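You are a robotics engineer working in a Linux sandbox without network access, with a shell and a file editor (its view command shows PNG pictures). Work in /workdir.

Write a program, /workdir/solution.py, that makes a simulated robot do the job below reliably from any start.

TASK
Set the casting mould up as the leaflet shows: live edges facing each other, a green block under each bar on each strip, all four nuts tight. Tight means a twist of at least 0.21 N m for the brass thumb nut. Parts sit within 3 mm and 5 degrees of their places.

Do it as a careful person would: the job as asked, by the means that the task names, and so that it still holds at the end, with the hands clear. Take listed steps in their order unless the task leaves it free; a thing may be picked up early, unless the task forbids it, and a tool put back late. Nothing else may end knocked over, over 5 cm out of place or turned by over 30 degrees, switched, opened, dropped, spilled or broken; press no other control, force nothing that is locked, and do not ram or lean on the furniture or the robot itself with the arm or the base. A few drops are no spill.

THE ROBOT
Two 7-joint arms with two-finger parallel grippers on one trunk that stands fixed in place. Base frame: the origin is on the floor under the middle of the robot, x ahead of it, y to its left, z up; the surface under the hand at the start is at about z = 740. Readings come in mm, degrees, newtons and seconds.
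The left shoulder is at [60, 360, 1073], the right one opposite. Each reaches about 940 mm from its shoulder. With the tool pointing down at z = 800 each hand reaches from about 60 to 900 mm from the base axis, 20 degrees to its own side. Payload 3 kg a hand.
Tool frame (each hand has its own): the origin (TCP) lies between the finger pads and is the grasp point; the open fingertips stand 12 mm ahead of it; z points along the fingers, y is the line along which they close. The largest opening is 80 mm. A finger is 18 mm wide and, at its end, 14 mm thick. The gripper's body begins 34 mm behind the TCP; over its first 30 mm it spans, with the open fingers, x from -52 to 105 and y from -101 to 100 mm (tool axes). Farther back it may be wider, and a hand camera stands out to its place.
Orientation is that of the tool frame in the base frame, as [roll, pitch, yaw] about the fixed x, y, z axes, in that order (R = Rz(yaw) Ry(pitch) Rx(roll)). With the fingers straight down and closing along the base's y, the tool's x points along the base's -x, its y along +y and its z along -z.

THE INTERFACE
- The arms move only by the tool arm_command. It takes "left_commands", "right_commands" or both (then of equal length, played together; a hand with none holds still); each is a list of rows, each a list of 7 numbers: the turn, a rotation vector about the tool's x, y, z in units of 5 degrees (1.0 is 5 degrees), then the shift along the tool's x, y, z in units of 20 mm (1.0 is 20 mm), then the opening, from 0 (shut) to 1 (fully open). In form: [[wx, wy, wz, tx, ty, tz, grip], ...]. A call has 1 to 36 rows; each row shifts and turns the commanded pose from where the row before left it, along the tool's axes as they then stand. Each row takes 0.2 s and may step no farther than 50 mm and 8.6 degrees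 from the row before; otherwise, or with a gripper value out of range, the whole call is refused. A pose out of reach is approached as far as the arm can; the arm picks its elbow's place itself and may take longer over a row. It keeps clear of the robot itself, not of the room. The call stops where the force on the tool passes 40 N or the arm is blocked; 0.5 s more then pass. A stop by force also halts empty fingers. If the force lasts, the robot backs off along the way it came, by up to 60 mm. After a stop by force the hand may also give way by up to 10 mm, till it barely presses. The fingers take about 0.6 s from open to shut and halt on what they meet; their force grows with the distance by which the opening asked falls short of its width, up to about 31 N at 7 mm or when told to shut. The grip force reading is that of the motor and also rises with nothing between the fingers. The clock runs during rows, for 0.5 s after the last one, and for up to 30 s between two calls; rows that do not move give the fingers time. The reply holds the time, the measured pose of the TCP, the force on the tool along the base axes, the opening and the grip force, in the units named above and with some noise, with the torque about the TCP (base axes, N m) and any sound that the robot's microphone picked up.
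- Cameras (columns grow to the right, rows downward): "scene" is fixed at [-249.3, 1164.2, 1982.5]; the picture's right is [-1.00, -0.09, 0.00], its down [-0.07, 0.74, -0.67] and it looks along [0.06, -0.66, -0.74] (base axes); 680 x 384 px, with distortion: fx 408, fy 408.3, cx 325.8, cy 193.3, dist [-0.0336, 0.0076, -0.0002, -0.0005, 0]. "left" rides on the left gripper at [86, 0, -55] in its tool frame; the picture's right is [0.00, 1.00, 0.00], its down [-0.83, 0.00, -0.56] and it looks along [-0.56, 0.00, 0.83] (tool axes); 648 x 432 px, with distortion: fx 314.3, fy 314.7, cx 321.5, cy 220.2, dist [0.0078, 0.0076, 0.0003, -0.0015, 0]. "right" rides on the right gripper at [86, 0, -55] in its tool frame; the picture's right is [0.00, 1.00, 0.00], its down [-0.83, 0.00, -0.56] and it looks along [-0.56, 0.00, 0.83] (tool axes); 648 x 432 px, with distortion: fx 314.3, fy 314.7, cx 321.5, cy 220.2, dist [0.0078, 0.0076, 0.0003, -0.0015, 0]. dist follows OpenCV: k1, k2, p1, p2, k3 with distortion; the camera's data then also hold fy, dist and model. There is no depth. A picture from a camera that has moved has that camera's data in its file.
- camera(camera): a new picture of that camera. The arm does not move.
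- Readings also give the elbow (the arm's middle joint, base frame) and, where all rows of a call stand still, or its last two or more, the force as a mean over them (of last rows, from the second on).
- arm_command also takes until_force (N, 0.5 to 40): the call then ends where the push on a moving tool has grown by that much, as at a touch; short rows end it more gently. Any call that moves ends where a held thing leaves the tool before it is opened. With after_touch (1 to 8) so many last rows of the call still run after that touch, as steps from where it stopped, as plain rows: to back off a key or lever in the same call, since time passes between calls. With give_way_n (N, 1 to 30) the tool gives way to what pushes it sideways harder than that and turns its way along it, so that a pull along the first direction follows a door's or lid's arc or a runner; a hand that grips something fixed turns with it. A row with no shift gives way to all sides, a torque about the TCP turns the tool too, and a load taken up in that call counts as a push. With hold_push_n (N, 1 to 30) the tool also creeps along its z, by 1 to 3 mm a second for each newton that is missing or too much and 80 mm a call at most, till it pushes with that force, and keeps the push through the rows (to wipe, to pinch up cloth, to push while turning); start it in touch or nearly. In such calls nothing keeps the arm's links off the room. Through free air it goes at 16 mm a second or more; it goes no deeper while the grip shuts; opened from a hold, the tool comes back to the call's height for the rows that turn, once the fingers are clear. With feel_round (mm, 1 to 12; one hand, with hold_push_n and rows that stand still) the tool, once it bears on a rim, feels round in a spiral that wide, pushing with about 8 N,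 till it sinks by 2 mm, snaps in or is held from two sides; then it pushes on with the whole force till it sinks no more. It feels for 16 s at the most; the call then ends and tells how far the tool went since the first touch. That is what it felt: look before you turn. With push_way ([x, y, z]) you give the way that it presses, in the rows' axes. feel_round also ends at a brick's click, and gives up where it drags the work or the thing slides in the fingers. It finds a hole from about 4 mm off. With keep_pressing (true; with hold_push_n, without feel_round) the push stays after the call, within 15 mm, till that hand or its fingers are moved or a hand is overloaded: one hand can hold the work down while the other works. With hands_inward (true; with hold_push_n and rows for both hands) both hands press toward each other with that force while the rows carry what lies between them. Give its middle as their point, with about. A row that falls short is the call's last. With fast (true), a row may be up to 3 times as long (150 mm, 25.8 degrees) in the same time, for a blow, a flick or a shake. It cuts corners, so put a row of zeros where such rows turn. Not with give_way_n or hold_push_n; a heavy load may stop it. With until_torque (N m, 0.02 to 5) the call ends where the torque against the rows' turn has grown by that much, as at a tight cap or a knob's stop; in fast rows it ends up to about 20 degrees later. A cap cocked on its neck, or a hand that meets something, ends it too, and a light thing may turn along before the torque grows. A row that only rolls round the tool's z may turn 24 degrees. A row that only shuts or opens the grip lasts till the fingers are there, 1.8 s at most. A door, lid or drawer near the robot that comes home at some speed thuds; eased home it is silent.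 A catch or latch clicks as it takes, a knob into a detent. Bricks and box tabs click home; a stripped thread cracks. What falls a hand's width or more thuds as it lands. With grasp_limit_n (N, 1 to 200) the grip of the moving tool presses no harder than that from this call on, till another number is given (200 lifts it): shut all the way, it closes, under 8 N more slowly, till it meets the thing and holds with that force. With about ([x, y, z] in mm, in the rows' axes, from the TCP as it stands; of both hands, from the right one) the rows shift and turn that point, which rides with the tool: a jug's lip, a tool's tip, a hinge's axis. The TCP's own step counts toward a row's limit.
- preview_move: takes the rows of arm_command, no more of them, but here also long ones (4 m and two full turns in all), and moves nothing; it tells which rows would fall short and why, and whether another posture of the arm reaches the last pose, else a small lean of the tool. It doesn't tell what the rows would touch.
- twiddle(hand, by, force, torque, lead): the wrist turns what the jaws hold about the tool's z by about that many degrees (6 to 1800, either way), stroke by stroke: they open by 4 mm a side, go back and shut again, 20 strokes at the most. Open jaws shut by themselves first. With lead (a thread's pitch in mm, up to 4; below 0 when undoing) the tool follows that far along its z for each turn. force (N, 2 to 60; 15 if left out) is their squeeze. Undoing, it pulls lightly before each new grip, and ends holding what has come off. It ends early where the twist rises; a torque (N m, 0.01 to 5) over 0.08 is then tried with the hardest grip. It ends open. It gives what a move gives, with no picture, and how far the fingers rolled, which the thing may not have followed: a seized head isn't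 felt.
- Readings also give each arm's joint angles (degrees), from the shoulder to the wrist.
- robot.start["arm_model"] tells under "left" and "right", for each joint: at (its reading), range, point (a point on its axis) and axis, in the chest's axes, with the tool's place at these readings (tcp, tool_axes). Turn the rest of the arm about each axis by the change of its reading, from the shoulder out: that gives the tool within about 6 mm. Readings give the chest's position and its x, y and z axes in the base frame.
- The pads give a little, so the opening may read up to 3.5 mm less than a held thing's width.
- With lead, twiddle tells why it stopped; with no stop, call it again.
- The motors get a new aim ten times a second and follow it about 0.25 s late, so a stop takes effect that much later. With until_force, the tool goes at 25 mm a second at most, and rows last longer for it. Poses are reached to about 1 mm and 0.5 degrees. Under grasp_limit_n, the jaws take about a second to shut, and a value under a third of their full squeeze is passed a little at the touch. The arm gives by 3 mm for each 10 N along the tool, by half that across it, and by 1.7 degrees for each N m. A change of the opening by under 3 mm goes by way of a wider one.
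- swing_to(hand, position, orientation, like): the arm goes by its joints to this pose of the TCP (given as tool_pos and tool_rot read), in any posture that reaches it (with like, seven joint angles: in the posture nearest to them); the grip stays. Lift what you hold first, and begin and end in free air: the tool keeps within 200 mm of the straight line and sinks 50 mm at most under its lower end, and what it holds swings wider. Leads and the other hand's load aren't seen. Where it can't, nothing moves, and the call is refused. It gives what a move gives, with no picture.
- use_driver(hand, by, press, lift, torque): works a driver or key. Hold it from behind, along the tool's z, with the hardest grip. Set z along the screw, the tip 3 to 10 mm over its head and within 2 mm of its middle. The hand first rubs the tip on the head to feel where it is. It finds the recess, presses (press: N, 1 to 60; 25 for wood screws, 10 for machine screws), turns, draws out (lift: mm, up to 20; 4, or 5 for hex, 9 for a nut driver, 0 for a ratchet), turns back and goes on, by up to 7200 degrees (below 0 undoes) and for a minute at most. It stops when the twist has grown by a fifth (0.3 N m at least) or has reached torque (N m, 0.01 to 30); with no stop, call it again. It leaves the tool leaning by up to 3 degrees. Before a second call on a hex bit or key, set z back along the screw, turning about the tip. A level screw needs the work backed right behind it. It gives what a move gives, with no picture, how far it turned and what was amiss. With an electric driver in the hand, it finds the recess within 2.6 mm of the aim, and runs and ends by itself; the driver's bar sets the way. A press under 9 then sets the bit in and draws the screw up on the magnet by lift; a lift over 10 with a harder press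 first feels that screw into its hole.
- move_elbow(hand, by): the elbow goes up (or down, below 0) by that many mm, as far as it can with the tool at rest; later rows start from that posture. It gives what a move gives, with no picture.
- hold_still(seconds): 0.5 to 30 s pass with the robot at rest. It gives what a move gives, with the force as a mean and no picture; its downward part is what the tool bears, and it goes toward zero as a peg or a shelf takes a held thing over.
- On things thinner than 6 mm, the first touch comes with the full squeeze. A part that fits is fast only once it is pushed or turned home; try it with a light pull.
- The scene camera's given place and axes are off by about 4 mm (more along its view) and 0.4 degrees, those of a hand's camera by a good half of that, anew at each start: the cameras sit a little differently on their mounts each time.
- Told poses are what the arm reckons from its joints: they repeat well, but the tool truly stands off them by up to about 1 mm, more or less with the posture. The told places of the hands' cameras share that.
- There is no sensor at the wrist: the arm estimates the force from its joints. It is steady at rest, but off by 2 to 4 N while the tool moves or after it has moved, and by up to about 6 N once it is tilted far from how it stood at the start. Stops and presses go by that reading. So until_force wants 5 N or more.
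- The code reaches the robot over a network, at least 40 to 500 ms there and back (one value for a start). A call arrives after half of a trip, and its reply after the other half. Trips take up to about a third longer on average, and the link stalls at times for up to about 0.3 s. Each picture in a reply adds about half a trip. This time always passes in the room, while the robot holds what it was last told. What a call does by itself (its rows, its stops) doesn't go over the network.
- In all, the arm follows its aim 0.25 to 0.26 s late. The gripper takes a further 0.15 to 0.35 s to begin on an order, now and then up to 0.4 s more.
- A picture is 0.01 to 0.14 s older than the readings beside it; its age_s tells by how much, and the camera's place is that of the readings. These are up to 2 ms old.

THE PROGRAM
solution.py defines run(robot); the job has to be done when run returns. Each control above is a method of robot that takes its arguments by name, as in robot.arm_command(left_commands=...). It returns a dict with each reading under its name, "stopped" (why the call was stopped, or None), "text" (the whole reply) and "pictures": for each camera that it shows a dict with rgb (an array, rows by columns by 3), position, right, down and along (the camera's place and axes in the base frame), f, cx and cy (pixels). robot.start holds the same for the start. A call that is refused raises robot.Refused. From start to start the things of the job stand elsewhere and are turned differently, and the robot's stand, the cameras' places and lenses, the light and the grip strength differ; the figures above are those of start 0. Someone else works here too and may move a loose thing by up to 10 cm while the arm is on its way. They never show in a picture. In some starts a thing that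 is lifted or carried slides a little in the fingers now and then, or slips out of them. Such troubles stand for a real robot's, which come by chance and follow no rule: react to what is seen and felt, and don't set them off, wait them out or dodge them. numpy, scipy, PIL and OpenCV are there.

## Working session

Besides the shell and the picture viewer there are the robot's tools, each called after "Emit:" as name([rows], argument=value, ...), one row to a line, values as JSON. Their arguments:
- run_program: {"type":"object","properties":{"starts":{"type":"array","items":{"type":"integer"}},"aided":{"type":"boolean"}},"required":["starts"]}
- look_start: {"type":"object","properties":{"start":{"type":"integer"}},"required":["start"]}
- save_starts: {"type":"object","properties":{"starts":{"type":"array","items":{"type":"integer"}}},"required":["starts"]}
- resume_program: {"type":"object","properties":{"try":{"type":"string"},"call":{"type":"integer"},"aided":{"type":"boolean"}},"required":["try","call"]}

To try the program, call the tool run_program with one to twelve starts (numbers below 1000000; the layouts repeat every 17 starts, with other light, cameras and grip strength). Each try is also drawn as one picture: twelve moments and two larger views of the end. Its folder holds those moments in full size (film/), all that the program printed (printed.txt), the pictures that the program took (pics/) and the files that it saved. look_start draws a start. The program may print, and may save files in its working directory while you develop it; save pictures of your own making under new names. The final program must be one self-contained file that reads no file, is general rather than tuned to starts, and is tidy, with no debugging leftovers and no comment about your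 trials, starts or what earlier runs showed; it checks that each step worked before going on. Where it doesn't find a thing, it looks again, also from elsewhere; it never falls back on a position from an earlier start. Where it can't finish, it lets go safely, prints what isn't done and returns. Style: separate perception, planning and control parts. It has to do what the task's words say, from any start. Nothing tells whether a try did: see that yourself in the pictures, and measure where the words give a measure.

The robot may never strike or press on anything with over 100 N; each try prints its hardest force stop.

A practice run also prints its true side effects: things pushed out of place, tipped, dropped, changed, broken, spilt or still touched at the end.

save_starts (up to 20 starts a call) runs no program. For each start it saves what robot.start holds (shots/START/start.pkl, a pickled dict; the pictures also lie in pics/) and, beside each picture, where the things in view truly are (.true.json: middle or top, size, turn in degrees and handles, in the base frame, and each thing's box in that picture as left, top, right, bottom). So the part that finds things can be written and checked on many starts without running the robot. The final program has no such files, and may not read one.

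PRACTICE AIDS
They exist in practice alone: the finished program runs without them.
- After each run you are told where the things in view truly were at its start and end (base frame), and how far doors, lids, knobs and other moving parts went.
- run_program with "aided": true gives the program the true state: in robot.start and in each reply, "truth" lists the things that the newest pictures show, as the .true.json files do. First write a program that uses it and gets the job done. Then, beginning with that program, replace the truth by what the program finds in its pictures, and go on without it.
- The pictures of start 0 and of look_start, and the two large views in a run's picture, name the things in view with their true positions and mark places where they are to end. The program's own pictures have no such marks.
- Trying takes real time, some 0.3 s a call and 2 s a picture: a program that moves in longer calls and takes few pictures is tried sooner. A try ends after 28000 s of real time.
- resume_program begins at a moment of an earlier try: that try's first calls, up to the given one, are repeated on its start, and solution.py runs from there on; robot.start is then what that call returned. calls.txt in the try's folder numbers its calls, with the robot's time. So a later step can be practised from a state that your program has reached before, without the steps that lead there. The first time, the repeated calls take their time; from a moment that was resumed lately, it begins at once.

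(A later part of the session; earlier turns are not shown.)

```bash
cd /workdir && cat src/30_search.py src/35_bench.py
```

```text
# ======================================================================================
# Perception, 2: finding parts in a set of pictures
# ======================================================================================

SURE_SCORE = {"bar": 0.72, "nut": 0.6, "block": 0.6}


class Plan:
    """A square grid over a patch of the bench, onto which pictures are laid at a chosen height."""

    def __init__(self, low, high, cell):
        self.low, self.cell = np.array(low, float), cell
        self.xy = np.stack(np.meshgrid(*(np.arange(a, b, cell) for a, b in zip(low, high))), axis=-1)

    def lay(self, views, layer, heights):
        """The mean over the views of what `layer(view)` shows at all of the heights at once."""
        total, weight = 0.0, 0.0
        for view in views:
            pixels = [view.project(np.dstack([self.xy, np.full(self.xy.shape[:2], z)]))[0] for z in heights]
            value = np.min([view.sample(layer(view), p) for p in pixels], axis=0)
            seen = np.min([view.sample(view.clear, p) for p in pixels], axis=0)
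            seen = seen / np.sum((self.xy - view.eye[:2]) ** 2 + (view.eye[2] - heights[0]) ** 2 / 2, axis=2)
            seen = seen[..., None] if value.ndim == 3 else seen
            total, weight = total + seen * value, weight + seen
        return (total / np.maximum(weight, 1e-12)).astype(np.float32)

    def cover(self, things, margin):
        """The mask of cells under the things."""
        mask = np.zeros(self.xy.shape[:2], np.uint8)
        for kind, pose in things:
            for solid in SHAPES[kind].solids:
                cells = (transform(pose, solid.corners)[:, :2] - self.low) / self.cell
                cv2.fillConvexPoly(mask, cv2.convexHull(np.round(cells).astype(np.int32)), 1)
        return cv2.distanceTransform(1 - mask, cv2.DIST_L2, 3) <= margin / self.cell

    def peaks(self, image, template, length, width, count):
        """Where a template of this length and width fits best: (strength, x, y, heading)."""
        rows, columns = image.shape[:2]
        side = int(math.hypot(rows, columns))
        best, angles = np.zeros((rows, columns), np.float32), np.zeros((rows, columns))
        for angle in np.arange(0, 180, max(3.0, 500 / length)) if length > 30 else (0, 45):
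            warp = cv2.getRotationMatrix2D((columns / 2, rows / 2), angle, 1.0)
            warp[:, 2] += (side - columns) / 2, (side - rows) / 2
            turned = cv2.warpAffine(image, warp, (side, side))

            def means(along, across, *offsets):
                blurred = cv2.blur(turned, (round(along / self.cell) | 1, round(across / self.cell) | 1))
                return [np.roll(blurred, (-round(y / self.cell), -round(x / self.cell)), (0, 1)) for x, y in offsets]

            strength = cv2.warpAffine(template(means, length, width), warp, (columns, rows), flags=cv2.WARP_INVERSE_MAP)
            angles[strength > best] = angle
            best = np.maximum(best, strength)
        found = []
        while len(found) < count and best.max() > 0.1:
            cell = np.unravel_index(best.argmax(), best.shape)
            found.append((float(best[cell]), *self.xy[cell], angles[cell]))
            local = (self.xy - self.xy[cell]) @ turn(z=angles[cell])[:2, :2]
            best[(np.abs(local) < (0.5 * length + 6, 0.5 * width + 9)).all(axis=2)] = 0
        return found


def patch_template(means, length, width):
    """A patch of a colour with none of that colour around it."""
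    flanks = means(length, 9, (0, width / 2 + 10), (0, -width / 2 - 10))
    ends = means(9, width, (length / 2 + 10, 0), (-length / 2 - 10, 0))
    return means(length, width, (0, 0))[0] - 0.3 * sum(flanks) - 0.15 * sum(ends)


def bar_template(means, length, width):
    """A grey band, greyer, lighter or darker than both sides, with a dark spot near each end."""
    band, left, right = means(length - 50, 9, (0, 0), (0, width / 2 + 9), (0, -width / 2 - 9))
    steps = np.stack([band - left, band - right])
    ridge = np.maximum(steps[..., 1].min(axis=0), -steps[..., 1].max(axis=0))
    sides = np.maximum(steps[..., 0].min(axis=0), 0.6 * np.tanh(4 * ridge))
    spots = means(6, 6, (STUD_Y, 0), (STUD_Y - 15, 0), (-STUD_Y, 0), (15 - STUD_Y, 0))
    holes = np.minimum(*((spots[i + 1] - spots[i]) @ (0.3, 1.0) for i in (0, 2)))
    return (band[..., 0] * sides * (0.3 + 0.7 * np.tanh(5 * np.maximum(holes, 0)))).astype(np.float32)


def bar_layer(view):
    return np.dstack([view.colour("bar"), np.log((view.rgb[..., 1] + 20.0) / 140)])


def attitudes(kind, fallen):
    """The ways a part can rest: groups of turns that give the same outline from above."""
    half, over, side = turn(z=180), turn(x=180), turn(x=90)
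    if kind in ROUND or kind == "base" or (kind in ("bar", "short wall") and not fallen):
        return [[np.eye(4)]]
    if kind in ("bar", "short wall"):
        return [[np.eye(4)], [side]]
    if not fallen:
        return [[np.eye(4), half]]
    if kind == "long wall":
        return [[np.eye(4), half], [side, inverse(side)]]
    return [[np.eye(4), half, over, half @ over], [inverse(side), half @ inverse(side)]]


def judged(kind, fit, views, others):
    """The fit with its score: do both the edges and the colours bear it out?"""
    inside, around = colour_agreement(kind, fit.pose, views, others)
    if kind in ("bar", "base"):
        around = 0.0
    fit.score = fit.support * min(1.0, 0.2 + inside) * (1 - around) * min(1.0, fit.count / 15)
    if kind not in ROUND:
        rolled = math.degrees(math.asin(np.abs(fit.pose[2, 1:3]).min()))
        fit.score *= 1 - 0.3 * ramp(rolled, 3.0, 8.0)
    return fit


def showing(views, point, count):
    """The nearest few views that have the point in their picture."""
    def within(view):
        pixel, depth = view.project(point)
        return depth > 20 and -40 < pixel[0] < view.width + 40 and -40 < pixel[1] < view.height + 40
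    return sorted(filter(within, views), key=lambda view: np.linalg.norm(view.eye - point))[:count]


def refit(kind, guess, views, others, play=5.0):
    """Fit a resting part whose pose is known to within about `play` mm."""
    if kind in ROUND:
        freedom = (play, play, play, 8.0, 8.0, 0.01)
    elif kind == "base":
        freedom = (play, play, 0.5, 0.05, 0.05, play / 2)
    else:
        freedom = (play, play, play / 2, 1.0, 2.0, play / 2)
    return judged(kind, fit_shape(kind, guess, views, freedom, play, others), views, others)


def best_lean(kind, fit, views, others):
    """Try other leans of a nut's or block's axis, unless it clearly fits as it is."""
    if fit.score > 0.85 or fit.score < 0.1:
        return fit
    leans = (30, 60, 90, 130) if kind == "nut" else (35, 90)
    middle, few = shift(*fit.pose[:3, 3]), views[:3]
    turns = [np.eye(4), turn(x=180)] + [turn(z=z) @ turn(x=lean) for lean in leans for z in range(0, 360, 45)]
    rough = [judged(kind, fit_shape(kind, middle @ t, few, (3, 3, 3, 12, 12, 0.01), 2.5, others), few, others)
             for t in turns]
    fits = [refit(kind, f.pose, views, others, 2.0) for f in sorted(rough, key=lambda f: -f.score)[:3]]
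    return max([fit] + fits, key=lambda f: f.score - 0.03 * (tilt(f.pose) > 5))


def search(kind, views, plan, known, count, levels=(TABLE_Z, TABLE_Z + BOARD_HEIGHT), fallen=False):
    """Up to `count` parts of a kind that the views show on the plan, apart from the known things."""
    solid = [thing for thing in known if thing[0] != "base"]
    guesses = []
    for turns, level in itertools.product(attitudes(kind, fallen), levels):
        length, width, height = np.abs(turns[0][:3, :3]) @ SHAPES[kind].size
        top = level + height
        if kind == "bar":
            image, template = plan.lay(views, bar_layer, [top]), bar_template
        else:
            heights = [top] if kind == "base" or kind.endswith("strip") else [level + 0.3 * height, top - 1]
            free = ~plan.cover([(k, pose) for k, pose in solid if level + 3 < pose[2, 3] < top + 12], 3)
            image, template = plan.lay(views, lambda view: view.colour(kind), heights) * free, patch_template
        if kind in ROUND:
            length, width = 0.85 * length, 0.85 * width
        for strength, x, y, angle in plan.peaks(image, template, length, width, count + 3):
            middle = shift(x, y, top if kind == "base" else level + height / 2) @ turn(z=angle)
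            guesses += [(strength, middle @ t) for t in turns]
    strongest = max((strength for strength, _ in guesses), default=0.0)
    fits = [refit(kind, pose, showing(views, pose[:3, 3], 5), known, 5.0 if kind in ROUND else 8.0)
            for strength, pose in guesses if strength > 0.25 * strongest]

    def taken(fit):
        return any(overlap(kind, fit.pose, *thing) for thing in solid + [(kind, f.pose) for f in found])

    found = []
    for fit in sorted(fits, key=lambda fit: -fit.score):
        if fit.score > 0.1 and not taken(fit):
            near = showing(views, fit.pose[:3, 3], 5)
            fit = best_lean(kind, fit, near, known) if kind in ROUND else refit(kind, fit.pose, near, known, 3.0)
            if fit.score > 0.3 and TABLE_Z - 6 < lowest(kind, fit.pose) < max(levels) + 12 and not taken(fit):
                found.append(fit)
    return sorted(found, key=lambda fit: -fit.score)[:count]


def overlap(kind, pose, other_kind, other_pose):
    """Whether a part would stand well inside another thing."""
    line = np.outer(np.linspace(-0.4, 0.4, 9), (SHAPES[kind].size[0], 0, 0))
    points = transform(inverse(other_pose) @ pose, line)
    return bool(np.mean(SHAPES[other_kind].solids[0].depth_outside(points) < (10.0 if kind == other_kind else 5.0)) > 0.4)


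def confirm(kind, guess, views, others):
    """The fit of a part that should be near the guess, or None if the views don't bear that out."""
    starts = [guess, guess @ turn(z=180)] if kind == "long wall" else [guess]
    for play in (3.0, 8.0):
        fit = max((refit(kind, start, views, others, play) for start in starts), key=lambda fit: fit.score)
        if kind in ROUND:
            fit = best_lean(kind, fit, views, others)
        if fit.score > (0.6 if kind in ROUND else 0.45):
            return fit
    return None


def fit_held(kind, guess, view, others):
    """The fit of a part between the fingers, where it can only have slid or swung along the pads."""
    fits = []
    for play in (2.0, 6.0, 12.0):
        sideways = 1.5 if kind.endswith("strip") else 0.4
        freedom = (play, sideways, play, 0.7, 1.5 * play, 0.01 if kind in ROUND else sideways)
        fits.append(judged(kind, fit_shape(kind, guess, [view], freedom, play, others), [view], others))
        if fits[-1].score > 0.6:
            break
    return max(fits, key=lambda fit: fit.score)

# ======================================================================================
# Perception, 3: what else is on the bench
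# ======================================================================================

LEAFLET_WIDTH, LEAFLET_LENGTH, LEAFLET_LEAN = 420.0, 300.0, 60.0
MAT_SIZE, BOARD_SIZE = (420.0, 372.0), (300.0, 246.0)
BASKET_HEIGHT, CLOTH_HEIGHT, RIB_HEIGHT = 102.0, 70.0, 7.5


def leaflet_points(foot, across, up):
    """A grid of points on the face of the leaflet, whose lower edge runs along the foot's y."""
    rise, side = np.meshgrid(up, across, indexing="ij")
    return transform(foot @ turn(y=-LEAFLET_LEAN), np.dstack([rise, side, 0 * rise]))


def find_leaflet(views, base):
    """The foot of the leaning plane behind the base on which all views show the same drawing."""
    views = showing(views, base[:3, 3] + (250, 0, 60), 5)
    greys = [np.log(view.rgb[..., 1] + 20.0) for view in views]

    def laid(foot, across, up):
        for view, grey in zip(views, greys):
            pixels = view.project(leaflet_points(foot, across, up))[0]
            yield view.sample(grey, pixels), (view.sample(view.clear, pixels) > 0.99).astype(np.float32)

    def agreement(foot):
        details = [(grey - cv2.blur(grey * seen, (9, 9)) / (cv2.blur(seen, (9, 9)) + 1e-6)) * seen
                   for grey, seen in laid(foot, np.arange(-170, 171, 4.0), np.arange(10, 200, 4.0))]
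        own = sum(np.sum(detail ** 2) for detail in details)
        return (np.sum(sum(details) ** 2) - own) / (own + 1e-6)

    middle = shift(*base[:2, 3], TABLE_Z)
    foot = max((middle @ shift(x) @ turn(z=angle) for x in range(110, 300, 5) for angle in range(-15, 16, 3)),
               key=agreement)
    if agreement(foot) < 0.15:
        return None
    across = np.arange(-340, 341, 4.0)
    pictures = list(laid(foot, across, np.arange(10, 160, 4.0)))
    steps = sum(((grey[:, 3:] - grey[:, :-3]) * seen[:, 3:] * seen[:, :-3]).clip(-0.3, 0.3).sum(axis=0)
                for grey, seen in pictures)
    span = round(LEAFLET_WIDTH / 4)
    return foot @ shift(y=across[(steps[:-span] - steps[span:]).argmax()] + 6 + LEAFLET_WIDTH / 2)


def patches(mask, plan, least):
    """The mask without what is narrower than `least` mm."""
    size = round(least / plan.cell) | 1
    closed = cv2.morphologyEx(mask.astype(np.uint8), cv2.MORPH_CLOSE, np.ones((3, 3), np.uint8))
    return cv2.morphologyEx(closed, cv2.MORPH_OPEN, cv2.getStructuringElement(cv2.MORPH_ELLIPSE, (size, size)))


def filled(mask):
    """The mask with each of its patches grown to its convex hull."""
    result = np.zeros_like(mask)
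    for outline in cv2.findContours(mask, cv2.RETR_EXTERNAL, cv2.CHAIN_APPROX_SIMPLE)[0]:
        cv2.fillConvexPoly(result, cv2.convexHull(outline), 1)
    return result


def sheets(image, plan, size, count):
    """The masks of up to `count` rectangles of a known size that stand out in the image."""
    found = plan.peaks(image.astype(np.float32), patch_template, *size, count)
    return [(np.abs((plan.xy - (x, y)) @ turn(z=angle)[:2, :2]) < np.divide(size, 2)).all(axis=2)
            for strength, x, y, angle in found if strength > 0.35]


class Bench:
    """The bench apart from the parts: how high it is, and where there is room to put a thing down."""

    def __init__(self, views, plan, things):
        def seen(kind, *heights):
            return plan.lay(views, lambda view: view.colour(kind), [TABLE_Z + height for height in heights])

        self.plan = plan
        parts = plan.cover(things[1:], 6)
        cloth = patches((seen("cloth", 12) > 0.35) & ~parts, plan, 50)
        basket = filled(patches(seen("basket", 20, 100) > 0.5, plan, 75))
        inward = cv2.distanceTransform(cloth, cv2.DIST_L2, 3) * plan.cell
        self.height = TABLE_Z + np.maximum(cloth * np.minimum(CLOTH_HEIGHT, 20 + 1.3 * inward),
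                                           BASKET_HEIGHT * cv2.dilate(basket, np.ones((5, 5), np.uint8)))
        self.room, self.ribbed = np.zeros_like(parts), np.zeros_like(parts)
        for mat in sheets(np.where(plan.cover(things, 0), 0.7, seen("mat", 0)), plan, MAT_SIZE, 1):
            self.room |= mat
        wood = seen("wood", BOARD_HEIGHT)
        grey = plan.lay(views, lambda view: np.log(view.rgb[..., 1] + 20.0), [TABLE_Z + BOARD_HEIGHT + 3])
        lines = cv2.morphologyEx(grey, cv2.MORPH_BLACKHAT, np.ones((5, 5), np.uint8)) > 0.15
        for board in sheets(np.where(parts, 0.6, wood), plan, BOARD_SIZE, 2):
            self.height[board] = np.maximum(self.height[board], TABLE_Z + BOARD_HEIGHT)
            inner = cv2.erode(board.astype(np.uint8), np.ones((9, 9), np.uint8)) > 0
            ribbed = (inner & lines & ~plan.cover(things, 20)).sum() > 8
            self.room[board], self.ribbed[inner] = not ribbed, ribbed
        self.leaflet = find_leaflet(views, things[0][1])
        self.points = self.raised_points()

    def is_ribbed(self, point):
        column, row = np.clip(np.round((point - self.plan.low) / self.plan.cell), 0, np.subtract(self.ribbed.shape[::-1], 1))
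        return bool(self.ribbed[int(row), int(column)])

    def raised_points(self):
        """Points on all that stands above the table."""
        covered = self.height > TABLE_Z
        points = [np.c_[self.plan.xy[covered], self.height[covered]]]
        for z in np.arange(TABLE_Z + 15, self.height.max(), 12.0):
            above = (self.height > z).astype(np.uint8)
            rim = above > cv2.erode(above, np.ones((3, 3), np.uint8))
            points.append(np.c_[self.plan.xy[rim], np.full(rim.sum(), z)])
        if self.leaflet is not None:
            half = LEAFLET_WIDTH / 2 + 5
            face = leaflet_points(self.leaflet, np.arange(-half, half + 1, 8.0), np.arange(0, LEAFLET_LENGTH, 8.0))
            points += [face.reshape(-1, 3)]
            points += [edge + self.leaflet[:3, 0] * depth for edge in (face[:, 0], face[:, -1]) for depth in (15, 30, 45, 60)]
        return np.vstack(points)
```

```bash
cd /workdir && cat src/40_planning.py
```

```text
# ======================================================================================
# Planning, 1: the mould as the leaflet shows it, and what is known of the scene
# ======================================================================================

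@dataclass(eq=False)
class Slot:
    """A part's place on the base. It may first touch something `entry` mm above that place."""
    kind: str
    pose: np.ndarray
    entry: float = 0.0


@dataclass(eq=False)
class Part:
    kind: str
    pose: np.ndarray
    slot: Slot = None
    tight: bool = False


HALF_TURNS = (np.eye(4), turn(z=180))
STEPS = [
    [Slot(kind, half @ shift(0, 30.2, 12)) for kind, half in zip(("yellow strip", "red strip"), HALF_TURNS)],
    [Slot("long wall", half @ shift(0, 56, 15), GROOVE_DEPTH) for half in HALF_TURNS],
    [Slot("short wall", half @ shift(106, 0, 15) @ turn(z=90), 42.0) for half in HALF_TURNS],
    [Slot("block", shift(x, math.copysign(33.6, y), 35)) for x, y in STUDS],
    [Slot("bar", half @ shift(STUD_X, 0, 52) @ turn(z=90), 30.0) for half in HALF_TURNS],
    [Slot("nut", shift(x, y, 65.5), 18.0) for x, y in STUDS],
]
NEEDED = collections.Counter(slot.kind for step in STEPS for slot in step)


def sits_right(base, part):
    """Whether a part is close enough to its slot, also for the parts that are to follow."""
    place = base @ part.slot.pose
    if part.kind in ROUND:
        return distance(place, part.pose) < 2.2 and min(tilt(part.pose), 180 - tilt(part.pose)) < 12
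    error = min((pose_error(place, pose) for pose in symmetries(part.kind, part.pose)), key=np.linalg.norm)
    limits = (1.7, 1.5, 1.8, 4.0, 1.0, 1.0) if part.kind.endswith("strip") else (2.2, 2.2, 1.8, 4.5, 1.0, 2.0)
    return bool((np.abs(error) < np.multiply(limits, (1, 1, 1, 1, 250 / SHAPES[part.kind].size[0], 1))).all())


class Scene:
    """Where the base, the parts and the obstacles are believed to be."""

    def __init__(self):
        self.base = None
        self.bench = None
        self.parts = []
        self.refused = []

    def things(self, *without):
        base = [] if self.base is None else [("base", self.base)]
        return base + [(part.kind, part.pose) for part in self.parts if part not in without]

    def points(self, *without):
        clouds = [transform(pose, SHAPES[kind].skin) for kind, pose in self.things(*without)]
        return np.vstack(clouds + [self.bench.points if self.bench else np.zeros((0, 3))])

    def move_base(self, pose):
        for part in self.parts:
            if part.slot:
                part.pose = pose @ inverse(self.base) @ part.pose
        self.base = pose

    def grounded(self, kind, pose):
        """The pose moved onto the table or a board where it is fitted just beside or below that level."""
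        bottom = lowest(kind, pose)
        for level in (TABLE_Z, TABLE_Z + BOARD_HEIGHT):
            if abs(bottom - level) < 4.0 or bottom < level == TABLE_Z:
                if kind not in ROUND and tilt(pose) < 1.5:
                    pose = upright(pose)
                return raised(pose, level - lowest(kind, pose))
        return pose

    def open_slots(self, step):
        return [slot for slot in step if not any(part.slot is slot for part in self.parts)]

    def is_covered(self, part):
        """Whether a part of a later step is in place, so that this one must stay as it is."""
        rank = {slot: i for i, step in enumerate(STEPS) for slot in step}
        return any(other.slot and rank[other.slot] > rank[part.slot] for other in self.parts)

    def missing(self):
        return NEEDED - collections.Counter(part.kind for part in self.parts)


# ======================================================================================
# Planning, 2: reach, clearance and routes
# ======================================================================================

SHOULDERS = {"left": np.array([60.0, 360.0, 1073.0]), "right": np.array([60.0, -360.0, 1073.0])}
MIDDLE_TWIST = {"left": -45.0, "right": 45.0}
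REACH = (203.0, 712.0)
CAMERA = shift(86, 0, -55) @ turn(y=-34.2) @ turn(z=90)


def wrist_distance(side, pose):
    """How far the wrist joint is from the shoulder when the tool has this pose."""
    axis = pose[:3, 2]
    flange = pose[:3, 3] - 207.0 * axis - SHOULDERS[side]
    return float(np.linalg.norm(flange - 88.0 * unit(flange - (flange @ axis) * axis)))


def azimuth(side, point):
    return math.degrees(math.atan2(point[1] - SHOULDERS[side][1], point[0] - SHOULDERS[side][0]))


def twist_and_lean(side, pose, near=0.0):
    """The wrist's twist from the middle of its range, and the tool's lean in the arm's plane."""
    relative = turn(z=-azimuth(side, pose[:3, 3])) @ pose @ DOWN
    level = upright(relative)
    twist = near + wrap(heading(level) - MIDDLE_TWIST[side] - near)
    return np.r_[twist, rotation_vector(relative @ inverse(level))[:2]]


def tool_pose(side, point, twist, lean_x=0.0, lean_y=0.0):
    return (shift(*point) @ turn(z=azimuth(side, point)) @ turn(lean_x, lean_y)
            @ turn(z=twist + MIDDLE_TWIST[side]) @ DOWN)


def within_reach(side, pose):
    """The pose, shifted toward or away from the shoulder as far as the arm needs."""
    outward = unit((pose[:3, 3] - SHOULDERS[side]) * (1, 1, 0))
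    for _ in range(4):
        span = wrist_distance(side, pose)
        pose = shift(*(outward * (np.clip(span, *REACH) - span))) @ pose
    return pose


def reach_cost(scene, side, pose, headroom=0.0):
    """How awkward a tool pose is for an arm, which must also be able to rise from it."""
    spans = [wrist_distance(side, raised(pose, height)) for height in (0.0, headroom)]
    lean = tilt(pose @ DOWN)
    if min(spans) < REACH[0] or max(spans) > REACH[1] or lean > 56:
        return math.inf
    twist = abs(twist_and_lean(side, pose)[0])
    if twist > 150 or any(s == side and np.linalg.norm(p[:2, 3] - pose[:2, 3]) < 10 and angle_between(p, pose) < 10
                          for s, p in scene.refused):
        return math.inf
    return (0.3 * lean + 0.01 * twist + 0.15 * max(0.0, twist - 95) + 0.005 * spans[0]
            + 0.1 * max(0.0, spans[0] - 670) + 0.1 * max(0.0, 240 - spans[0]))


def hand_boxes(opening, load=None):
    """The gripper as boxes in the tool frame, with the box around a held (kind, pose)."""
    boxes = [finger_boxes(opening), HAND_BOXES]
    if load:
        corners = transform(load[1], np.vstack([solid.corners for solid in SHAPES[load[0]].solids]))
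        low, high = corners.min(axis=0), corners.max(axis=0)
        boxes.append(np.r_[(low + high) / 2, (high - low) / 2][None])
    return np.vstack(boxes)


def clearance(points, boxes, pose, stretch=1.0):
    """The least gap between the boxes and the points or the table; gaps along z count `stretch` times."""
    corners = transform(pose, box_corners(boxes).reshape(-1, 3))
    low, high = corners.min(axis=0), corners.max(axis=0)
    near = transform(inverse(pose), points[((points > low - 20) & (points < high + 20)).all(axis=1)])
    gaps = (np.abs(near[:, None] - boxes[:, :3]) - boxes[:, 3:]) * (1.0, 1.0, stretch)
    return min(gaps.max(axis=2).min(initial=20.0), stretch * (low[2] - TABLE_Z))


def route(points, side, start, twist, goal, boxes):
    """Poses that lead straight up, across at the lowest height that is clear, and straight down."""
    first, last = twist_and_lean(side, start, twist), twist_and_lean(side, goal)
    swing = azimuth(side, goal[:3, 3]) - azimuth(side, start[:3, 3])
    count = 1 + int(max(distance(start, goal) / 44, math.hypot(last[0] - first[0] + swing, *(last - first)[1:]) / 7.8))
    for height in (0, 820, 845, 870, 900, 940, 990, 1050, 1110):
        a, b = (raised(pose, max(0.0, height - pose[2, 3]))[:3, 3] for pose in (start, goal))
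        across = [within_reach(side, tool_pose(side, a + (b - a) * share, *(first + (last - first) * share)))
                  for share in np.linspace(0, 1, count + 1)]
        if all(clearance(points, boxes, pose) > 12 for pose in across):
            rise, sink = ([within_reach(side, raised(pose, z)) for z in np.arange(40, top[2] - pose[2, 3] - 10, 40)]
                          for pose, top in ((start, a), (goal, b)))
            path = [start] + rise + across + sink[::-1] + [goal]
            return [pose for before, pose in zip(path, path[1:])
                    if pose is goal or distance(before, pose) + angle_between(before, pose) > 0.2]
    return None


def viewpoints(scene, side, target, distances):
    """The tool poses from which a hand's camera has the target in the middle, as (cost, pose)."""
    points, boxes, found = scene.points(), hand_boxes(FULL_OPENING), []
    for (rank, span), yaw, lean in itertools.product(enumerate(distances), range(0, 360, 30), (8, -14, 28)):
        pose = turn(z=yaw) @ turn(y=lean) @ DOWN
        pose = shift(*(target - transform(pose @ CAMERA, (0, 0, span)))) @ pose
        cost = reach_cost(scene, side, pose)
        if cost < math.inf and clearance(points, boxes, pose) > 15:
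            hidden = hidden_by(scene.things(), (target + 14 * UP)[None], (pose @ CAMERA)[:3, 3], 0.0)[0]
            found.append((cost + 4 * rank + 15 * hidden, pose))
    return found


def next_viewpoint(candidates, target, taken, near, apart):
    """The handiest viewpoint, close to the `near` poses, that is `apart` degrees from those taken."""
    def sight(pose):
        return unit((pose @ CAMERA)[:3, 3] - target)

    def cost(candidate):
        base_cost, pose = candidate
        gap = min((math.degrees(math.acos(min(1.0, sight(pose) @ sight(other)))) for other in taken), default=apart)
        return base_cost + 2 * max(0.0, apart - gap) + sum(0.04 * angle_between(pose, other) for other in near)

    return min(candidates, key=cost)[1] if candidates else None


# ======================================================================================
# Planning, 3: how to hold a part and where to take it
# ======================================================================================

# For each kind: the height of the pads' middle on the part, how far the TCP may stand off from it,
# and how far along the part it may be toward the camera's side; the better choices come first.
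GRIPS = {
    "long wall": (16.0, (7.0,), (24, 0, -24, 48, -48, 72, -72)),
    "short wall": (16.0, (7.0,), (0, 15, -15, 30, -30)),
    "red strip": (0.0, (5.0, 10.0), (0, 14, -14, 30, -30, 50, -50)),
    "yellow strip": (0.0, (5.0, 10.0), (0, 14, -14, 30, -30, 50, -50)),
    "bar": (0.0, (7.7,), (10, 0, -15, 30, -30)),
    "block": (0.0, (10.0, 5.0, 14.0), (0,)),
    "nut": (2.5, (6.0, 10.5), (0,)),
}
LEVEL_ENOUGH = 6.0
RELEASE_PLAY = 8.0


@dataclass
class Hold:
    """The tool's pose in the part's frame, and the part's width between the pads."""
    pose: np.ndarray
    width: float
    cost: float = 0.0

    @property
    def pitch(self):
        return tilt(self.pose @ DOWN)


@dataclass
class Goal:
    """A pose of a part at which it is taken or left."""
    pose: np.ndarray
    cost: float = 0.0
    slot: Slot = None
    opening: float = 0.0


@dataclass
class Transfer:
    part: Part
    side: str
    hold: Hold
    source: Goal
    goal: Goal

    @property
    def cost(self):
        return self.hold.cost + self.source.cost + self.goal.cost

    @property
    def grasp(self):
        return self.source.pose @ self.hold.pose


@functools.cache
def holds(kind):
    level, standoffs, offsets = GRIPS[kind]
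    pitches = range(-120, 121, 15) if kind in ROUND else (0, -12, 12, -24, 24)
    sides = (1,) if len(symmetries(kind, np.eye(4))) > 1 else (1, -1)
    found = []
    for (i, standoff), (j, offset), pitch, way in itertools.product(enumerate(standoffs), enumerate(offsets), pitches, sides):
        x, middle, width = -way * offset, 0.0, 27.5 if kind == "nut" else SHAPES[kind].size[1]
        if kind.endswith("strip"):
            edge = np.interp(np.linspace(x - 9, x + 9, 7), *SHAPES[kind].live_edge.T).min()
            middle, width = (19 + edge) / 2, 19 - edge
        pose = shift(x, middle, level) @ turn(z=90 - 90 * way) @ turn(y=pitch) @ shift(z=standoff) @ DOWN
        found.append(Hold(pose, width, 2.0 * i + 1.5 * j + 0.05 * abs(pitch)))
    return sorted(found, key=lambda hold: hold.cost)


def symmetries(kind, pose):
    """The poses in which a part looks the same and the fingers can close level on it."""
    if kind not in ROUND:
        return [pose @ half for half in HALF_TURNS[:2 if kind in ("bar", "short wall") else 1]]
    if kind == "block" and pose[2, 2] < 0:
        pose = pose @ turn(y=180)
    if min(tilt(pose), 180 - tilt(pose)) < LEVEL_ENOUGH:
        level = upright(pose) @ turn(y=180 * (pose[2, 2] < 0))
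        return [level @ turn(z=angle) for angle in np.arange(0, 360, 22.5)]
    pose = pose @ turn(z=math.degrees(math.atan2(pose[2, 1], pose[2, 0])))
    return [pose @ half @ over for half in HALF_TURNS for over in (np.eye(4), turn(y=180))[:2 if kind == "block" else 1]]


def best_goal(scene, points, side, hold, goals, plays, limit=math.inf):
    """The goal at which the hand has most ease and room, with the fingers open by one of the plays."""
    best = None
    for cost, goal in sorted(((g.cost + reach_cost(scene, side, g.pose @ hold.pose, 35.0), g) for g in goals),
                             key=lambda option: option[0]):
        if cost >= limit:
            break
        tool = goal.pose @ hold.pose
        on_ribs = scene.bench.is_ribbed(tool[:2, 3]) and tool[2, 3] - 12 < TABLE_Z + BOARD_HEIGHT + RIB_HEIGHT
        for rank, play in enumerate(plays):
            gap = clearance(points, hand_boxes(hold.width + play), tool, stretch=3.0)
            total = cost + 1.5 * rank + 1.5 * max(0.0, 6 - gap) + 6 * on_ribs
            if gap > 1.5 and total < limit:
                best, limit = Goal(goal.pose, total, goal.slot, hold.width + play), total
    return best


def slot_goals(scene, kind, slots, hold):
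    if kind == "nut" and hold.pitch > LEVEL_ENOUGH:
        return []
    return [Goal(pose, slot=slot) for slot in slots if slot.kind == kind
            for pose in symmetries(kind, scene.base @ slot.pose)]


def seated_tool(kind, pose, hold):
    """The tool pose that brings a held part to a pose. A nut is to turn about the tool's axis,
    so for it the tool stands plumb."""
    tool = pose @ hold.pose
    if kind == "nut":
        tool = upright(tool @ DOWN) @ DOWN
        collar = (0, 0, -SHAPES[kind].size[2] / 2)
        tool[:3, 3] += transform(pose, collar) - transform(tool @ inverse(hold.pose), collar)
    return tool


def source_goals(part):
    """The poses in which to take a part; a wall may also be tipped a little by the closing fingers."""
    sources = [Goal(pose) for pose in symmetries(part.kind, part.pose)]
    if part.kind.endswith("wall"):
        top = shift(z=GRIPS[part.kind][0])
        sources += [Goal(source.pose @ top @ turn(x=tip) @ inverse(top), 8.0 + abs(tip))
                    for source in sources for tip in (-7, 7, -14, 14)]
    return sources


def plan_transfer(scene, part, goals_for, sides=SHOULDERS):
    """The cheapest way to take a part to one of the goals that `goals_for(hold)` gives."""
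    around, with_part = scene.points(part), scene.points()
    sources = source_goals(part)
    best, limit = None, math.inf
    for hold, side in itertools.product(holds(part.kind), sides):
        goals = goals_for(hold) if hold.cost < limit else []
        source = goals and best_goal(scene, with_part, side, hold, sources, (16.0, 10.0, 6.0), limit - hold.cost)
        goal = source and best_goal(scene, around, side, hold, goals, (RELEASE_PLAY,), limit - hold.cost - source.cost)
        if goal:
            best = Transfer(part, side, hold, source, goal)
            limit = best.cost
    return best


def plan_direct(scene, part, slots, sides=SHOULDERS):
    return plan_transfer(scene, part, lambda hold: slot_goals(scene, part.kind, slots, hold), sides)


def free_spots(scene, part):
    """Poses in which a part can stand on its own on the mat or a flat board, the roomiest first."""
    bench, plan, (length, width, height) = scene.bench, scene.bench.plan, SHAPES[part.kind].size
    free = bench.room & ~plan.cover(scene.things(part), 0)
    spine = np.linspace(-1, 1, 9) * (length - width) / 2
    spots = []
    for level, yaw in itertools.product((TABLE_Z, TABLE_Z + BOARD_HEIGHT), range(0, 1 if part.kind in ROUND else 360, 45)):
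        room = plan.cell * cv2.distanceTransform((free & (bench.height == level)).astype(np.uint8), cv2.DIST_L2, 3)
        cells = np.round(np.outer(spine, turn(z=yaw)[:2, 0]) / plan.cell).astype(int)
        gaps = np.min([np.roll(room, (-y, -x), (0, 1)) for x, y in cells], axis=0) - width / 2
        merit = np.minimum(gaps, 40) - 0.05 * np.linalg.norm(plan.xy - scene.base[:2, 3], axis=2) + 100
        merit[gaps < 6] = 0
        for _ in range(10 if part.kind in ROUND else 2):
            cell = np.unravel_index(merit.argmax(), merit.shape)
            if merit[cell] > 0:
                spots.append((merit[cell], shift(*plan.xy[cell], level + height / 2) @ turn(z=yaw)))
                merit[np.linalg.norm(plan.xy - plan.xy[cell], axis=2) < 50] = 0
    return [pose for _, pose in sorted(spots, key=lambda spot: -spot[0])]


def staging_goals(scene, part, slots):
    """Where and how to let go of a part so that it comes to rest ready for a direct transfer."""
    goals, start, usable = [], part.pose, 0
    leans = (0, -14, 14, -27, 27) if part.kind in ROUND else (0,)
    if part.kind == "nut" and tilt(start) > 110:
        leans = (-90, 90, -100, 100)
    for spot in free_spots(scene, part):
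        part.pose = spot
        onward = usable < 5 and plan_direct(scene, part, slots)
        if onward:
            usable += 1
            for pose, lean in itertools.product(symmetries(part.kind, spot), leans):
                pose = pose @ turn(y=lean)
                pose = raised(pose, lowest(part.kind, spot) - lowest(part.kind, pose))
                goals.append(Goal(pose, onward.cost + 0.5 * abs(abs(lean) - abs(leans[0]))))
    part.pose = start
    return goals


def plan_staging(scene, part, slots, sides=SHOULDERS):
    goals = staging_goals(scene, part, slots)
    return plan_transfer(scene, part, lambda hold: goals, sides)


def plan_next(scene, parts, slots, sides=SHOULDERS):
    """The next transfer for one of the parts: straight to a slot, or else by way of a free spot."""
    for planner in (plan_direct, plan_staging):
        options = [transfer for transfer in (planner(scene, part, slots, sides) for part in parts) if transfer]
        if options:
            return min(options, key=lambda transfer: transfer.cost)
    return None
```

```bash
cd /workdir && cat src/50_arm.py src/60_skills.py
```

```text
# ======================================================================================
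# Control, 1: one arm with its gripper and camera
# ======================================================================================

TOUCH = 7.0
STRONGEST_GRIP = 200.0


class Trouble(Exception):
    """A step didn't go as planned."""


def rows_between(poses, grip, step=48.0, angle=8.3):
    """Rows of arm_command that lead through the poses, from the first one on."""
    rows = []
    for start, end in zip(poses, poses[1:]):
        twist = rotation_vector(inverse(start) @ end)
        count = max(1, math.ceil(max(distance(start, end) / step, np.linalg.norm(twist) / angle)))
        for i in range(count):
            axes = (start @ turn(*(twist * i / count)))[:3, :3]
            rows.append([*(twist / count / 5), *(axes.T @ (end[:3, 3] - start[:3, 3]) / count / 20), grip])
    return np.array(rows).tolist()


class Arm:
    """`pose` is where the tool is measured to be, `aim` where it was last sent.
    `load` is the part between the fingers and `hold` how they hold it."""

    def __init__(self, robot, side):
        self.robot, self.side = robot, side
        self.mount = Mount()
        self.grip = 1.0
        self.load, self.hold = None, None
        self.read(robot.start)
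        self.aim = self.pose

    def read(self, reply):
        self.pose = shift(*reply[f"{self.side}_tool_pos"])
        self.pose[:3, :3] = Rotation.from_euler("xyz", reply[f"{self.side}_tool_rot"], degrees=True).as_matrix()
        self.force = np.array(reply[f"{self.side}_force"], float)
        self.torque = np.array(reply[f"{self.side}_torque"], float)
        self.width = reply[f"{self.side}_width"]
        self.joints = np.array(reply[f"{self.side}_joint angles"], float)
        self.stopped = reply.get("stopped")
        if self.load:
            self.load.pose = self.pose @ inverse(self.hold.pose)

    @property
    def twist(self):
        """The wrist's twist from the middle of its range; the last joint tells which way round it is."""
        last_joint = (self.joints[6] + 45.0) * (1 if self.side == "left" else -1)
        return twist_and_lean(self.side, self.aim, last_joint)[0]

    @property
    def boxes(self):
        return hand_boxes(self.width, self.load and (self.load.kind, inverse(self.hold.pose)))

    def send(self, rows, end, **options):
        """Play the rows, which end at the given pose; False if something stopped the arm."""
        for first in range(0, len(rows), 36):
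            self.read(self.robot.arm_command(**{f"{self.side}_commands": rows[first:first + 36]}, **options))
            if self.stopped:
                break
        self.aim = self.pose if self.stopped else end
        return not self.stopped

    def move(self, *poses, step=48.0, rest=0, **options):
        rows = rows_between([self.aim, *poses] + [poses[-1]] * rest, self.grip, step)
        return self.send(rows, poses[-1], **options)

    def glide(self, *poses):
        """Move through free air and come to rest."""
        if not self.move(*poses, rest=1):
            raise Trouble(f"the {self.side} arm was stopped: {self.stopped}")
        if distance(self.aim, self.pose) > 12.0:
            raise Trouble(f"the {self.side} arm fell short")
        position = self.pose[:3, 3] + np.clip(self.aim[:3, 3] - self.pose[:3, 3], -0.7, 0.7)
        self.aim = turn(*np.clip(rotation_vector(self.aim @ inverse(self.pose)), -0.35, 0.35)) @ self.pose
        self.aim[:3, 3] = position

    def reaches(self, *poses):
        samples = poses[::-4][::-1]
        rows = rows_between([self.aim, *samples], self.grip, 400.0, 60.0)
        return "every row is in reach" in self.robot.preview_move(**{f"{self.side}_commands": rows})["text"]

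    def lower(self, goal, gently=8.0):
        """Go straight to the goal, slowly at the end, unless something is touched first.
        Returns how far above the goal the tool stands."""
        near = raised(goal, min(gently, max(self.aim[2, 3] - goal[2, 3], 0.0)))
        rows = rows_between([self.aim, near], self.grip, 5.0) + rows_between([near, goal], self.grip, 2.0)
        self.send(rows, goal, until_force=TOUCH)
        return self.pose[2, 3] - goal[2, 3]

    def press_along(self, pose, force):
        """Slide level to above the pose while pressing down, so that a part can drop into its seat."""
        level = raised(pose, self.aim[2, 3] - pose[2, 3])
        self.move(level, step=1.0, rest=2, hold_push_n=force, push_way=(self.aim[:3, :3].T @ -UP).tolist())
        self.aim = raised(self.aim, self.pose[2, 3] - self.aim[2, 3])

    def roll(self, angle, pace=23.0, **options):
        """Turn about the tool's own axis, by at most `pace` degrees a row; False if stopped."""
        count = max(1, math.ceil(abs(angle) / pace))
        return self.send([[0, 0, angle / count / 5, 0, 0, 0, self.grip]] * count, self.aim @ turn(z=angle), **options)

    def open_to(self, width):
        self.load = None
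        self.grip = float(np.clip(width / FULL_OPENING, 0.0, 1.0))
        self.move(self.aim)

    def close(self, force=STRONGEST_GRIP):
        self.grip = 0.0
        self.move(self.aim, grasp_limit_n=force)

    def holds_width(self, width):
        return -5.0 < self.width - width < 3.5

    def look(self):
        picture = self.robot.camera(camera=self.side)["pictures"][self.side]
        return View(picture, self.pose, self.width, self.mount)

# ======================================================================================
# Control, 2: moving about, and taking the pictures that perception needs
# ======================================================================================

PARKING = {side: shift(400, 520 * way, 1080) @ DOWN for side, way in (("left", 1), ("right", -1))}
BENCH_AREA = (180, -660), (1100, 860)
# Rounds of camera places over the bench: arm, x, y, and how far the camera is leant toward straight down.
SURVEYS = [
    [("left", 380, 520, 20), ("left", 600, 520, 10), ("left", 600, 200, 10), ("left", 380, 200, 20),
     ("right", 380, -330, 20), ("right", 600, -330, 10), ("right", 600, 20, 10), ("right", 380, 20, 20)],
    [("left", 420, 660, 26), ("left", 680, 620, 16), ("left", 700, 340, 16), ("left", 420, 340, 26),
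     ("right", 420, -440, 26), ("right", 700, -400, 16), ("right", 680, -100, 16), ("right", 420, -100, 26)],
]
SURVEY_HEIGHT = 1130.0


class Workplace:
    """The two arms and the scene that they share."""

    def __init__(self, robot):
        self.arms = {side: Arm(robot, side) for side in SHOULDERS}
        self.scene = Scene()

    def travel(self, arm, goal, then=None):
        """Bring an arm to a pose, with the other one out of the way. `then` must be in reach from there."""
        for other in self.arms.values():
            if other is not arm and goal is not PARKING[arm.side]:
                self.park(other)
        path = route(self.scene.points(arm.load), arm.side, arm.aim, arm.twist, goal, arm.boxes)
        if not path or not arm.reaches(*path, *([] if then is None else [then])):
            self.scene.refused.append((arm.side, goal if then is None else then))
            raise Trouble(f"the {arm.side} arm has no way to its goal")
        arm.glide(*path)

    def park(self, arm):
        if distance(arm.aim, PARKING[arm.side]) > 5.0:
            self.travel(arm, PARKING[arm.side])

    def views_of(self, arm, target, distances, count, apart, taken=(), toward=()):
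        """Pictures of a point from directions that are well apart."""
        candidates, taken, views = viewpoints(self.scene, arm.side, target, distances), list(taken), []
        while candidates and len(views) < count:
            pose = next_viewpoint(candidates, target, taken, [arm.aim, *toward], apart)
            candidates = [candidate for candidate in candidates if candidate[1] is not pose]
            try:
                self.travel(arm, pose)
            except Trouble:
                if arm.stopped:
                    raise
                continue
            taken.append(pose)
            views.append(arm.look())
        return views

    def nearest_arm(self, point):
        """The arm that is at work if it can look at the point, else the one on that side."""
        def remoteness(arm):
            parked = distance(arm.aim, PARKING[arm.side]) < 5.0
            return max(650.0, np.linalg.norm((point - SHOULDERS[arm.side])[:2])) + 100 * parked
        return min(self.arms.values(), key=remoteness)

    def survey(self, places):
        views = []
        for side, x, y, lean in places:
            pose = turn(y=lean) @ DOWN
            self.travel(self.arms[side], shift(*((x, y, SURVEY_HEIGHT) - (pose @ CAMERA)[:3, 3])) @ pose)
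            views.append(self.arms[side].look())
        return views

    def explore(self):
        """Find the base, calibrate both cameras on it, and find the parts and the obstacles."""
        scene, views = self.scene, []
        for places in SURVEYS:
            views += self.survey(places)
            if scene.base is None and not self.find_base(views):
                continue
            self.find_missing(views, Plan(*BENCH_AREA, 3.0))
            scene.bench = Bench(views, Plan(*BENCH_AREA, 4.0), scene.things())
            if not scene.missing():
                return
        if scene.base is None:
            raise Trouble("the base is not in sight")

    def find_base(self, views):
        scene = self.scene
        for fit in search("base", views, Plan(*BENCH_AREA, 5.0), [], 2, levels=(TABLE_Z,)):
            scene.base = raised(fit.pose, TABLE_Z + PLATE - fit.pose[2, 3]) @ turn(z=180 * (fit.pose[0, 1] < 0))
            scene.bench = Bench(views, Plan(*BENCH_AREA, 4.0), scene.things())
            if all(self.calibrate(self.arms[side]) for side in ("right", "left")):
                return True
        scene.base = None
        return False

    def calibrate(self, arm):
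        """Fit the camera's seat on the hand to pictures of the base from all round."""
        views = self.views_of(arm, self.scene.base[:3, 3], (270, 320), 3, 38.0)
        fit = fit_shape("base", self.scene.base, views, (5, 5, 0.6, 0.05, 0.05, 3), 8.0, mount=arm.mount)
        arm.mount.calibrated = fit.support > 0.4
        if arm.mount.calibrated:
            self.scene.base = fit.pose
        else:
            arm.mount.correction = np.eye(4)
        return arm.mount.calibrated

    def find_missing(self, views, plan, thorough=False):
        """Search the views for parts that the scene lacks; thoroughly, also fallen over or on the mould."""
        scene = self.scene
        levels = (TABLE_Z, TABLE_Z + BOARD_HEIGHT)
        if thorough:
            levels += tuple(TABLE_Z + PLATE + z for z in (0, 24, 58))
        for kind in ("long wall", "short wall", "red strip", "yellow strip", "bar", "block", "nut"):
            if scene.missing()[kind]:
                for fit in search(kind, views, plan, scene.things(), scene.missing()[kind], levels, thorough):
                    if fit.score > SURE_SCORE.get(kind, 0.42):
                        scene.parts.append(Part(kind, scene.grounded(kind, fit.pose)))

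    def find_again(self, part):
        """Look for a part that is not where it was thought to be: around there, then everywhere."""
        scene, point = self.scene, np.r_[part.pose[:2, 3], TABLE_Z + 20]
        scene.parts.remove(part)
        views = self.views_of(self.nearest_arm(point), point, (320, 260), 3, 35.0)
        if views:
            self.track_base(views)
            self.find_missing(views, Plan(point[:2] - 270, point[:2] + 270, 3.0), thorough=True)
        if scene.missing()[part.kind]:
            self.look_everywhere()

    def look_everywhere(self):
        views = []
        for places in SURVEYS:
            if self.scene.missing():
                views += self.survey(places)
                self.find_missing(views, Plan(*BENCH_AREA, 3.0), thorough=True)

    def track_base(self, views):
        """Update the base's pose, and with it that of the parts on it; False if it doesn't show there."""
        scene = self.scene
        for play in (3.0, 9.0):
            fit = fit_shape("base", scene.base, views, (play, play, 0.5, 0.05, 0.05, play / 2), play, scene.things()[1:])
            if fit.support > 0.45:
                scene.move_base(fit.pose)
                return True
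        return False

    def inspect(self, arm=None):
        """Look at the mould and free the slots of parts that don't sit right."""
        scene = self.scene
        arm = arm or self.nearest_arm(scene.base[:3, 3])
        views = self.views_of(arm, scene.base[:3, 3] + 20 * UP, (250, 300), 2, 42.0)
        if not self.track_base(views):
            raise Trouble("the base is not where it was")
        for part in [part for part in scene.parts if part.slot and not part.tight]:
            fit = confirm(part.kind, part.pose, views, scene.things(part))
            if fit:
                part.pose = fit.pose
            if scene.is_covered(part):
                continue
            if not fit or not sits_right(scene.base, part):
                print(f"a {part.kind} doesn't sit right")
                part.slot = None


# ======================================================================================
# Control, 3: taking, seating and tightening parts
# ======================================================================================

THREAD_PITCH = 1.25
THREAD_START = 8.3
STROKE = 225.0
LIGHT_GRIP = 9.0
RUNNING_TORQUE, FINAL_TORQUE, ENOUGH_TORQUE = 0.15, 0.4, 0.3
SEARCH_RINGS = [(radius * math.sin(angle), radius * math.cos(angle), 0.4 * (i % 3 - 1))
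                for radius, count in ((1.7, 6), (2.8, 9)) for i, angle in enumerate(np.arange(count) * 2 * np.pi / count)]


class Handler:
    """What the hands do with a part."""

    def __init__(self, workplace):
        self.place, self.scene = workplace, workplace.scene

    def look_closely(self, transfer):
        """See the part from the side and from right above its grasp; False if it isn't there."""
        arm, part, above = self.place.arms[transfer.side], transfer.part, raised(transfer.grasp, 62.0)
        above = within_reach(arm.side, above)
        distances = (170, 220) if part.kind in ROUND else (230, 280)
        views = self.place.views_of(arm, part.pose[:3, 3], distances, 1, 25.0, taken=[above], toward=[above])
        self.place.travel(arm, above, then=transfer.grasp)
        views.append(arm.look())
        fit = confirm(part.kind, part.pose, views, self.scene.things(part))
        if fit:
            part.pose = fit.pose
        return bool(fit)

    def pick(self, transfer):
        arm, part, grasp = self.place.arms[transfer.side], transfer.part, transfer.grasp
        arm.open_to(transfer.source.opening)
        if distance(arm.aim, grasp) > 90 or angle_between(arm.aim, grasp) > 10:
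            self.place.travel(arm, within_reach(arm.side, raised(grasp, 62.0)), then=grasp)
        arm.glide(raised(grasp, 35.0))
        if arm.lower(grasp) > 2.5:
            self.scene.refused.append((arm.side, grasp))
            raise Trouble(f"the hand met something on its way down to a {part.kind}")
        arm.close()
        if not arm.holds_width(transfer.hold.width):
            raise Trouble(f"the fingers missed a {part.kind}")
        arm.load, arm.hold = part, Hold(inverse(transfer.source.pose) @ arm.pose, transfer.hold.width)
        arm.hold.pose[1, 3] = transfer.hold.pose[1, 3]
        if not arm.move(raised(arm.aim, 12.0), raised(arm.aim, 35.0), step=12.0):
            raise Trouble(f"lifting a {part.kind} failed: {arm.stopped}")

    def check_hold(self, arm, view):
        """Measure how the part lies in the fingers now."""
        part = arm.load
        fit = fit_held(part.kind, part.pose, view, [])
        if not arm.holds_width(arm.hold.width) or fit.score < 0.3:
            raise Trouble(f"a {part.kind} is not in the fingers as it should be")
        part.pose, arm.hold = fit.pose, Hold(inverse(fit.pose) @ arm.pose, arm.hold.width)

    def aim_at(self, arm, slot, seat):
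        """The tool pose that puts the held part at `seat` (on the base), by a fresh picture of both."""
        view = arm.look()
        self.check_hold(arm, view)
        if not self.place.track_base([view]):
            raise Trouble("the base doesn't show where it was")
        tool = seated_tool(slot.kind, self.scene.base @ seat, arm.hold)
        points = self.scene.points(arm.load)
        if not slot_goals(self.scene, slot.kind, [slot], arm.hold) or clearance(
                points, hand_boxes(arm.hold.width + RELEASE_PLAY), tool, stretch=3.0) < -2.0:
            raise Trouble(f"a {slot.kind} has slid too far in the fingers")
        return tool

    def seat(self, transfer):
        """Carry the held part to its slot and work it in."""
        arm, slot, scene = self.place.arms[transfer.side], transfer.goal.slot, self.scene
        seat = inverse(scene.base) @ transfer.goal.pose
        depth = THREAD_START if slot.kind == "nut" else 0.0
        tool = transfer.goal.pose @ arm.hold.pose
        over_studs = scene.base[2, 3] + STUD_TOP + 14 - lowest(slot.kind, transfer.goal.pose)
        self.place.travel(arm, within_reach(arm.side, raised(tool, over_studs)), then=tool)
        tool = self.aim_at(arm, slot, seat)
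        close = max(slot.entry + 8, 38.0 if slot.kind == "long wall" else 22.0)
        if over_studs > close + 10:
            arm.glide(raised(tool, arm.aim[2, 3] - tool[2, 3]), raised(tool, close))
            tool = self.aim_at(arm, slot, seat)
        if slot.kind == "long wall":
            outward = shift(*(2.0 * transfer.goal.pose[:3, 1]))
            arm.glide(raised(outward @ tool, close))
            arm.lower(raised(outward @ tool, slot.entry + 3.5), gently=0.0)
        if arm.aim[2, 3] - tool[2, 3] < close + 15:
            arm.move(raised(tool, arm.aim[2, 3] - tool[2, 3]))
        self.work_in(arm, slot, raised(tool, depth))
        part = arm.load
        part.slot = slot
        if slot.kind == "nut":
            self.tighten(arm, part)
        else:
            part.pose = scene.base @ seat
        self.let_go(arm)

    def work_in(self, arm, slot, tool):
        """Lower the part; where it rides on an edge, rub it round under a light push till it drops in."""
        slack = 3.5 if slot.kind == "nut" else 1.3 if slot.entry else 2.5
        gap = arm.lower(raised(tool, -1.0), gently=12.0 if slot.entry < 20 else slot.entry + 4) - 1.0
        centre, steps = tool, iter(SEARCH_RINGS if slot.entry else ())
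        while gap > slack:
            step = next(steps, None)
            if step is None or not arm.holds_width(arm.hold.width):
                raise Trouble(f"a {slot.kind} won't go into its place")
            arm.press_along(shift(*(centre[:3, :2] @ step[:2] * (1, 1, 0))) @ centre @ turn(z=step[2]), TOUCH)
            before, gap = gap, arm.pose[2, 3] - tool[2, 3]
            if gap > slack and before - gap > 3.5:
                centre, steps = raised(arm.aim, -gap), iter(SEARCH_RINGS)
                gap = arm.lower(raised(centre, -1.0), gently=12.0) - 1.0

    def tighten(self, arm, nut):
        """Run a nut down its stud stroke by stroke, then draw it tight with the firmest grip."""
        seat_height = (self.scene.base @ nut.slot.pose)[2, 3]
        standoff = sum(GRIPS["nut"][:1]) + GRIPS["nut"][1][0]
        arm.load, turned = None, 0.0
        for stroke in range(22):
            start = arm.twist
            travel = max(0.0, start + STROKE / 2)
            if stroke == 0 and travel < 20:
                free = True
            else:
                free = arm.roll(travel, until_torque=RUNNING_TORQUE)
            if not free and turned > 1200 and arm.twist > -STROKE / 2 + 10:
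                arm.close()
                arm.roll(min(70.0, arm.twist + STROKE / 2 + 20), pace=4.0, until_torque=FINAL_TORQUE)
                nut.tight = arm.stopped is not None and abs(arm.torque[2]) > ENOUGH_TORQUE
            turned += start - arm.twist
            height = seat_height + max(0.0, THREAD_START - turned * THREAD_PITCH / 360)
            nut.pose = raised(self.scene.base @ nut.slot.pose, height - seat_height)
            if nut.tight:
                return
            arm.open_to(38.0)
            arm.roll(arm.twist - STROKE / 2)
            arm.move(raised(arm.aim, height + standoff - arm.aim[2, 3]))
            arm.close(LIGHT_GRIP)
            if not arm.holds_width(27.5):
                break
        nut.slot = None
        raise Trouble("a nut won't run down its stud")

    def put_down(self, arm, goal):
        """Set the held part down on a free spot."""
        part = arm.load
        tool = goal.pose @ arm.hold.pose
        self.place.travel(arm, within_reach(arm.side, raised(tool, 25.0)), then=tool)
        arm.lower(raised(tool, -3.0))
        level = lowest(part.kind, goal.pose)
        rest = upright(part.pose) if tilt(part.pose) < 45 else part.pose
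        self.let_go(arm)
        part.pose = raised(rest, level - lowest(part.kind, rest))

    def let_go(self, arm):
        """Open a little and rise clear."""
        arm.open_to(min(FULL_OPENING, arm.width + RELEASE_PLAY + 1))
        arm.move(raised(arm.aim, 15.0), within_reach(arm.side, raised(arm.aim, 50.0)), step=18.0)
        arm.grip = 1.0
```

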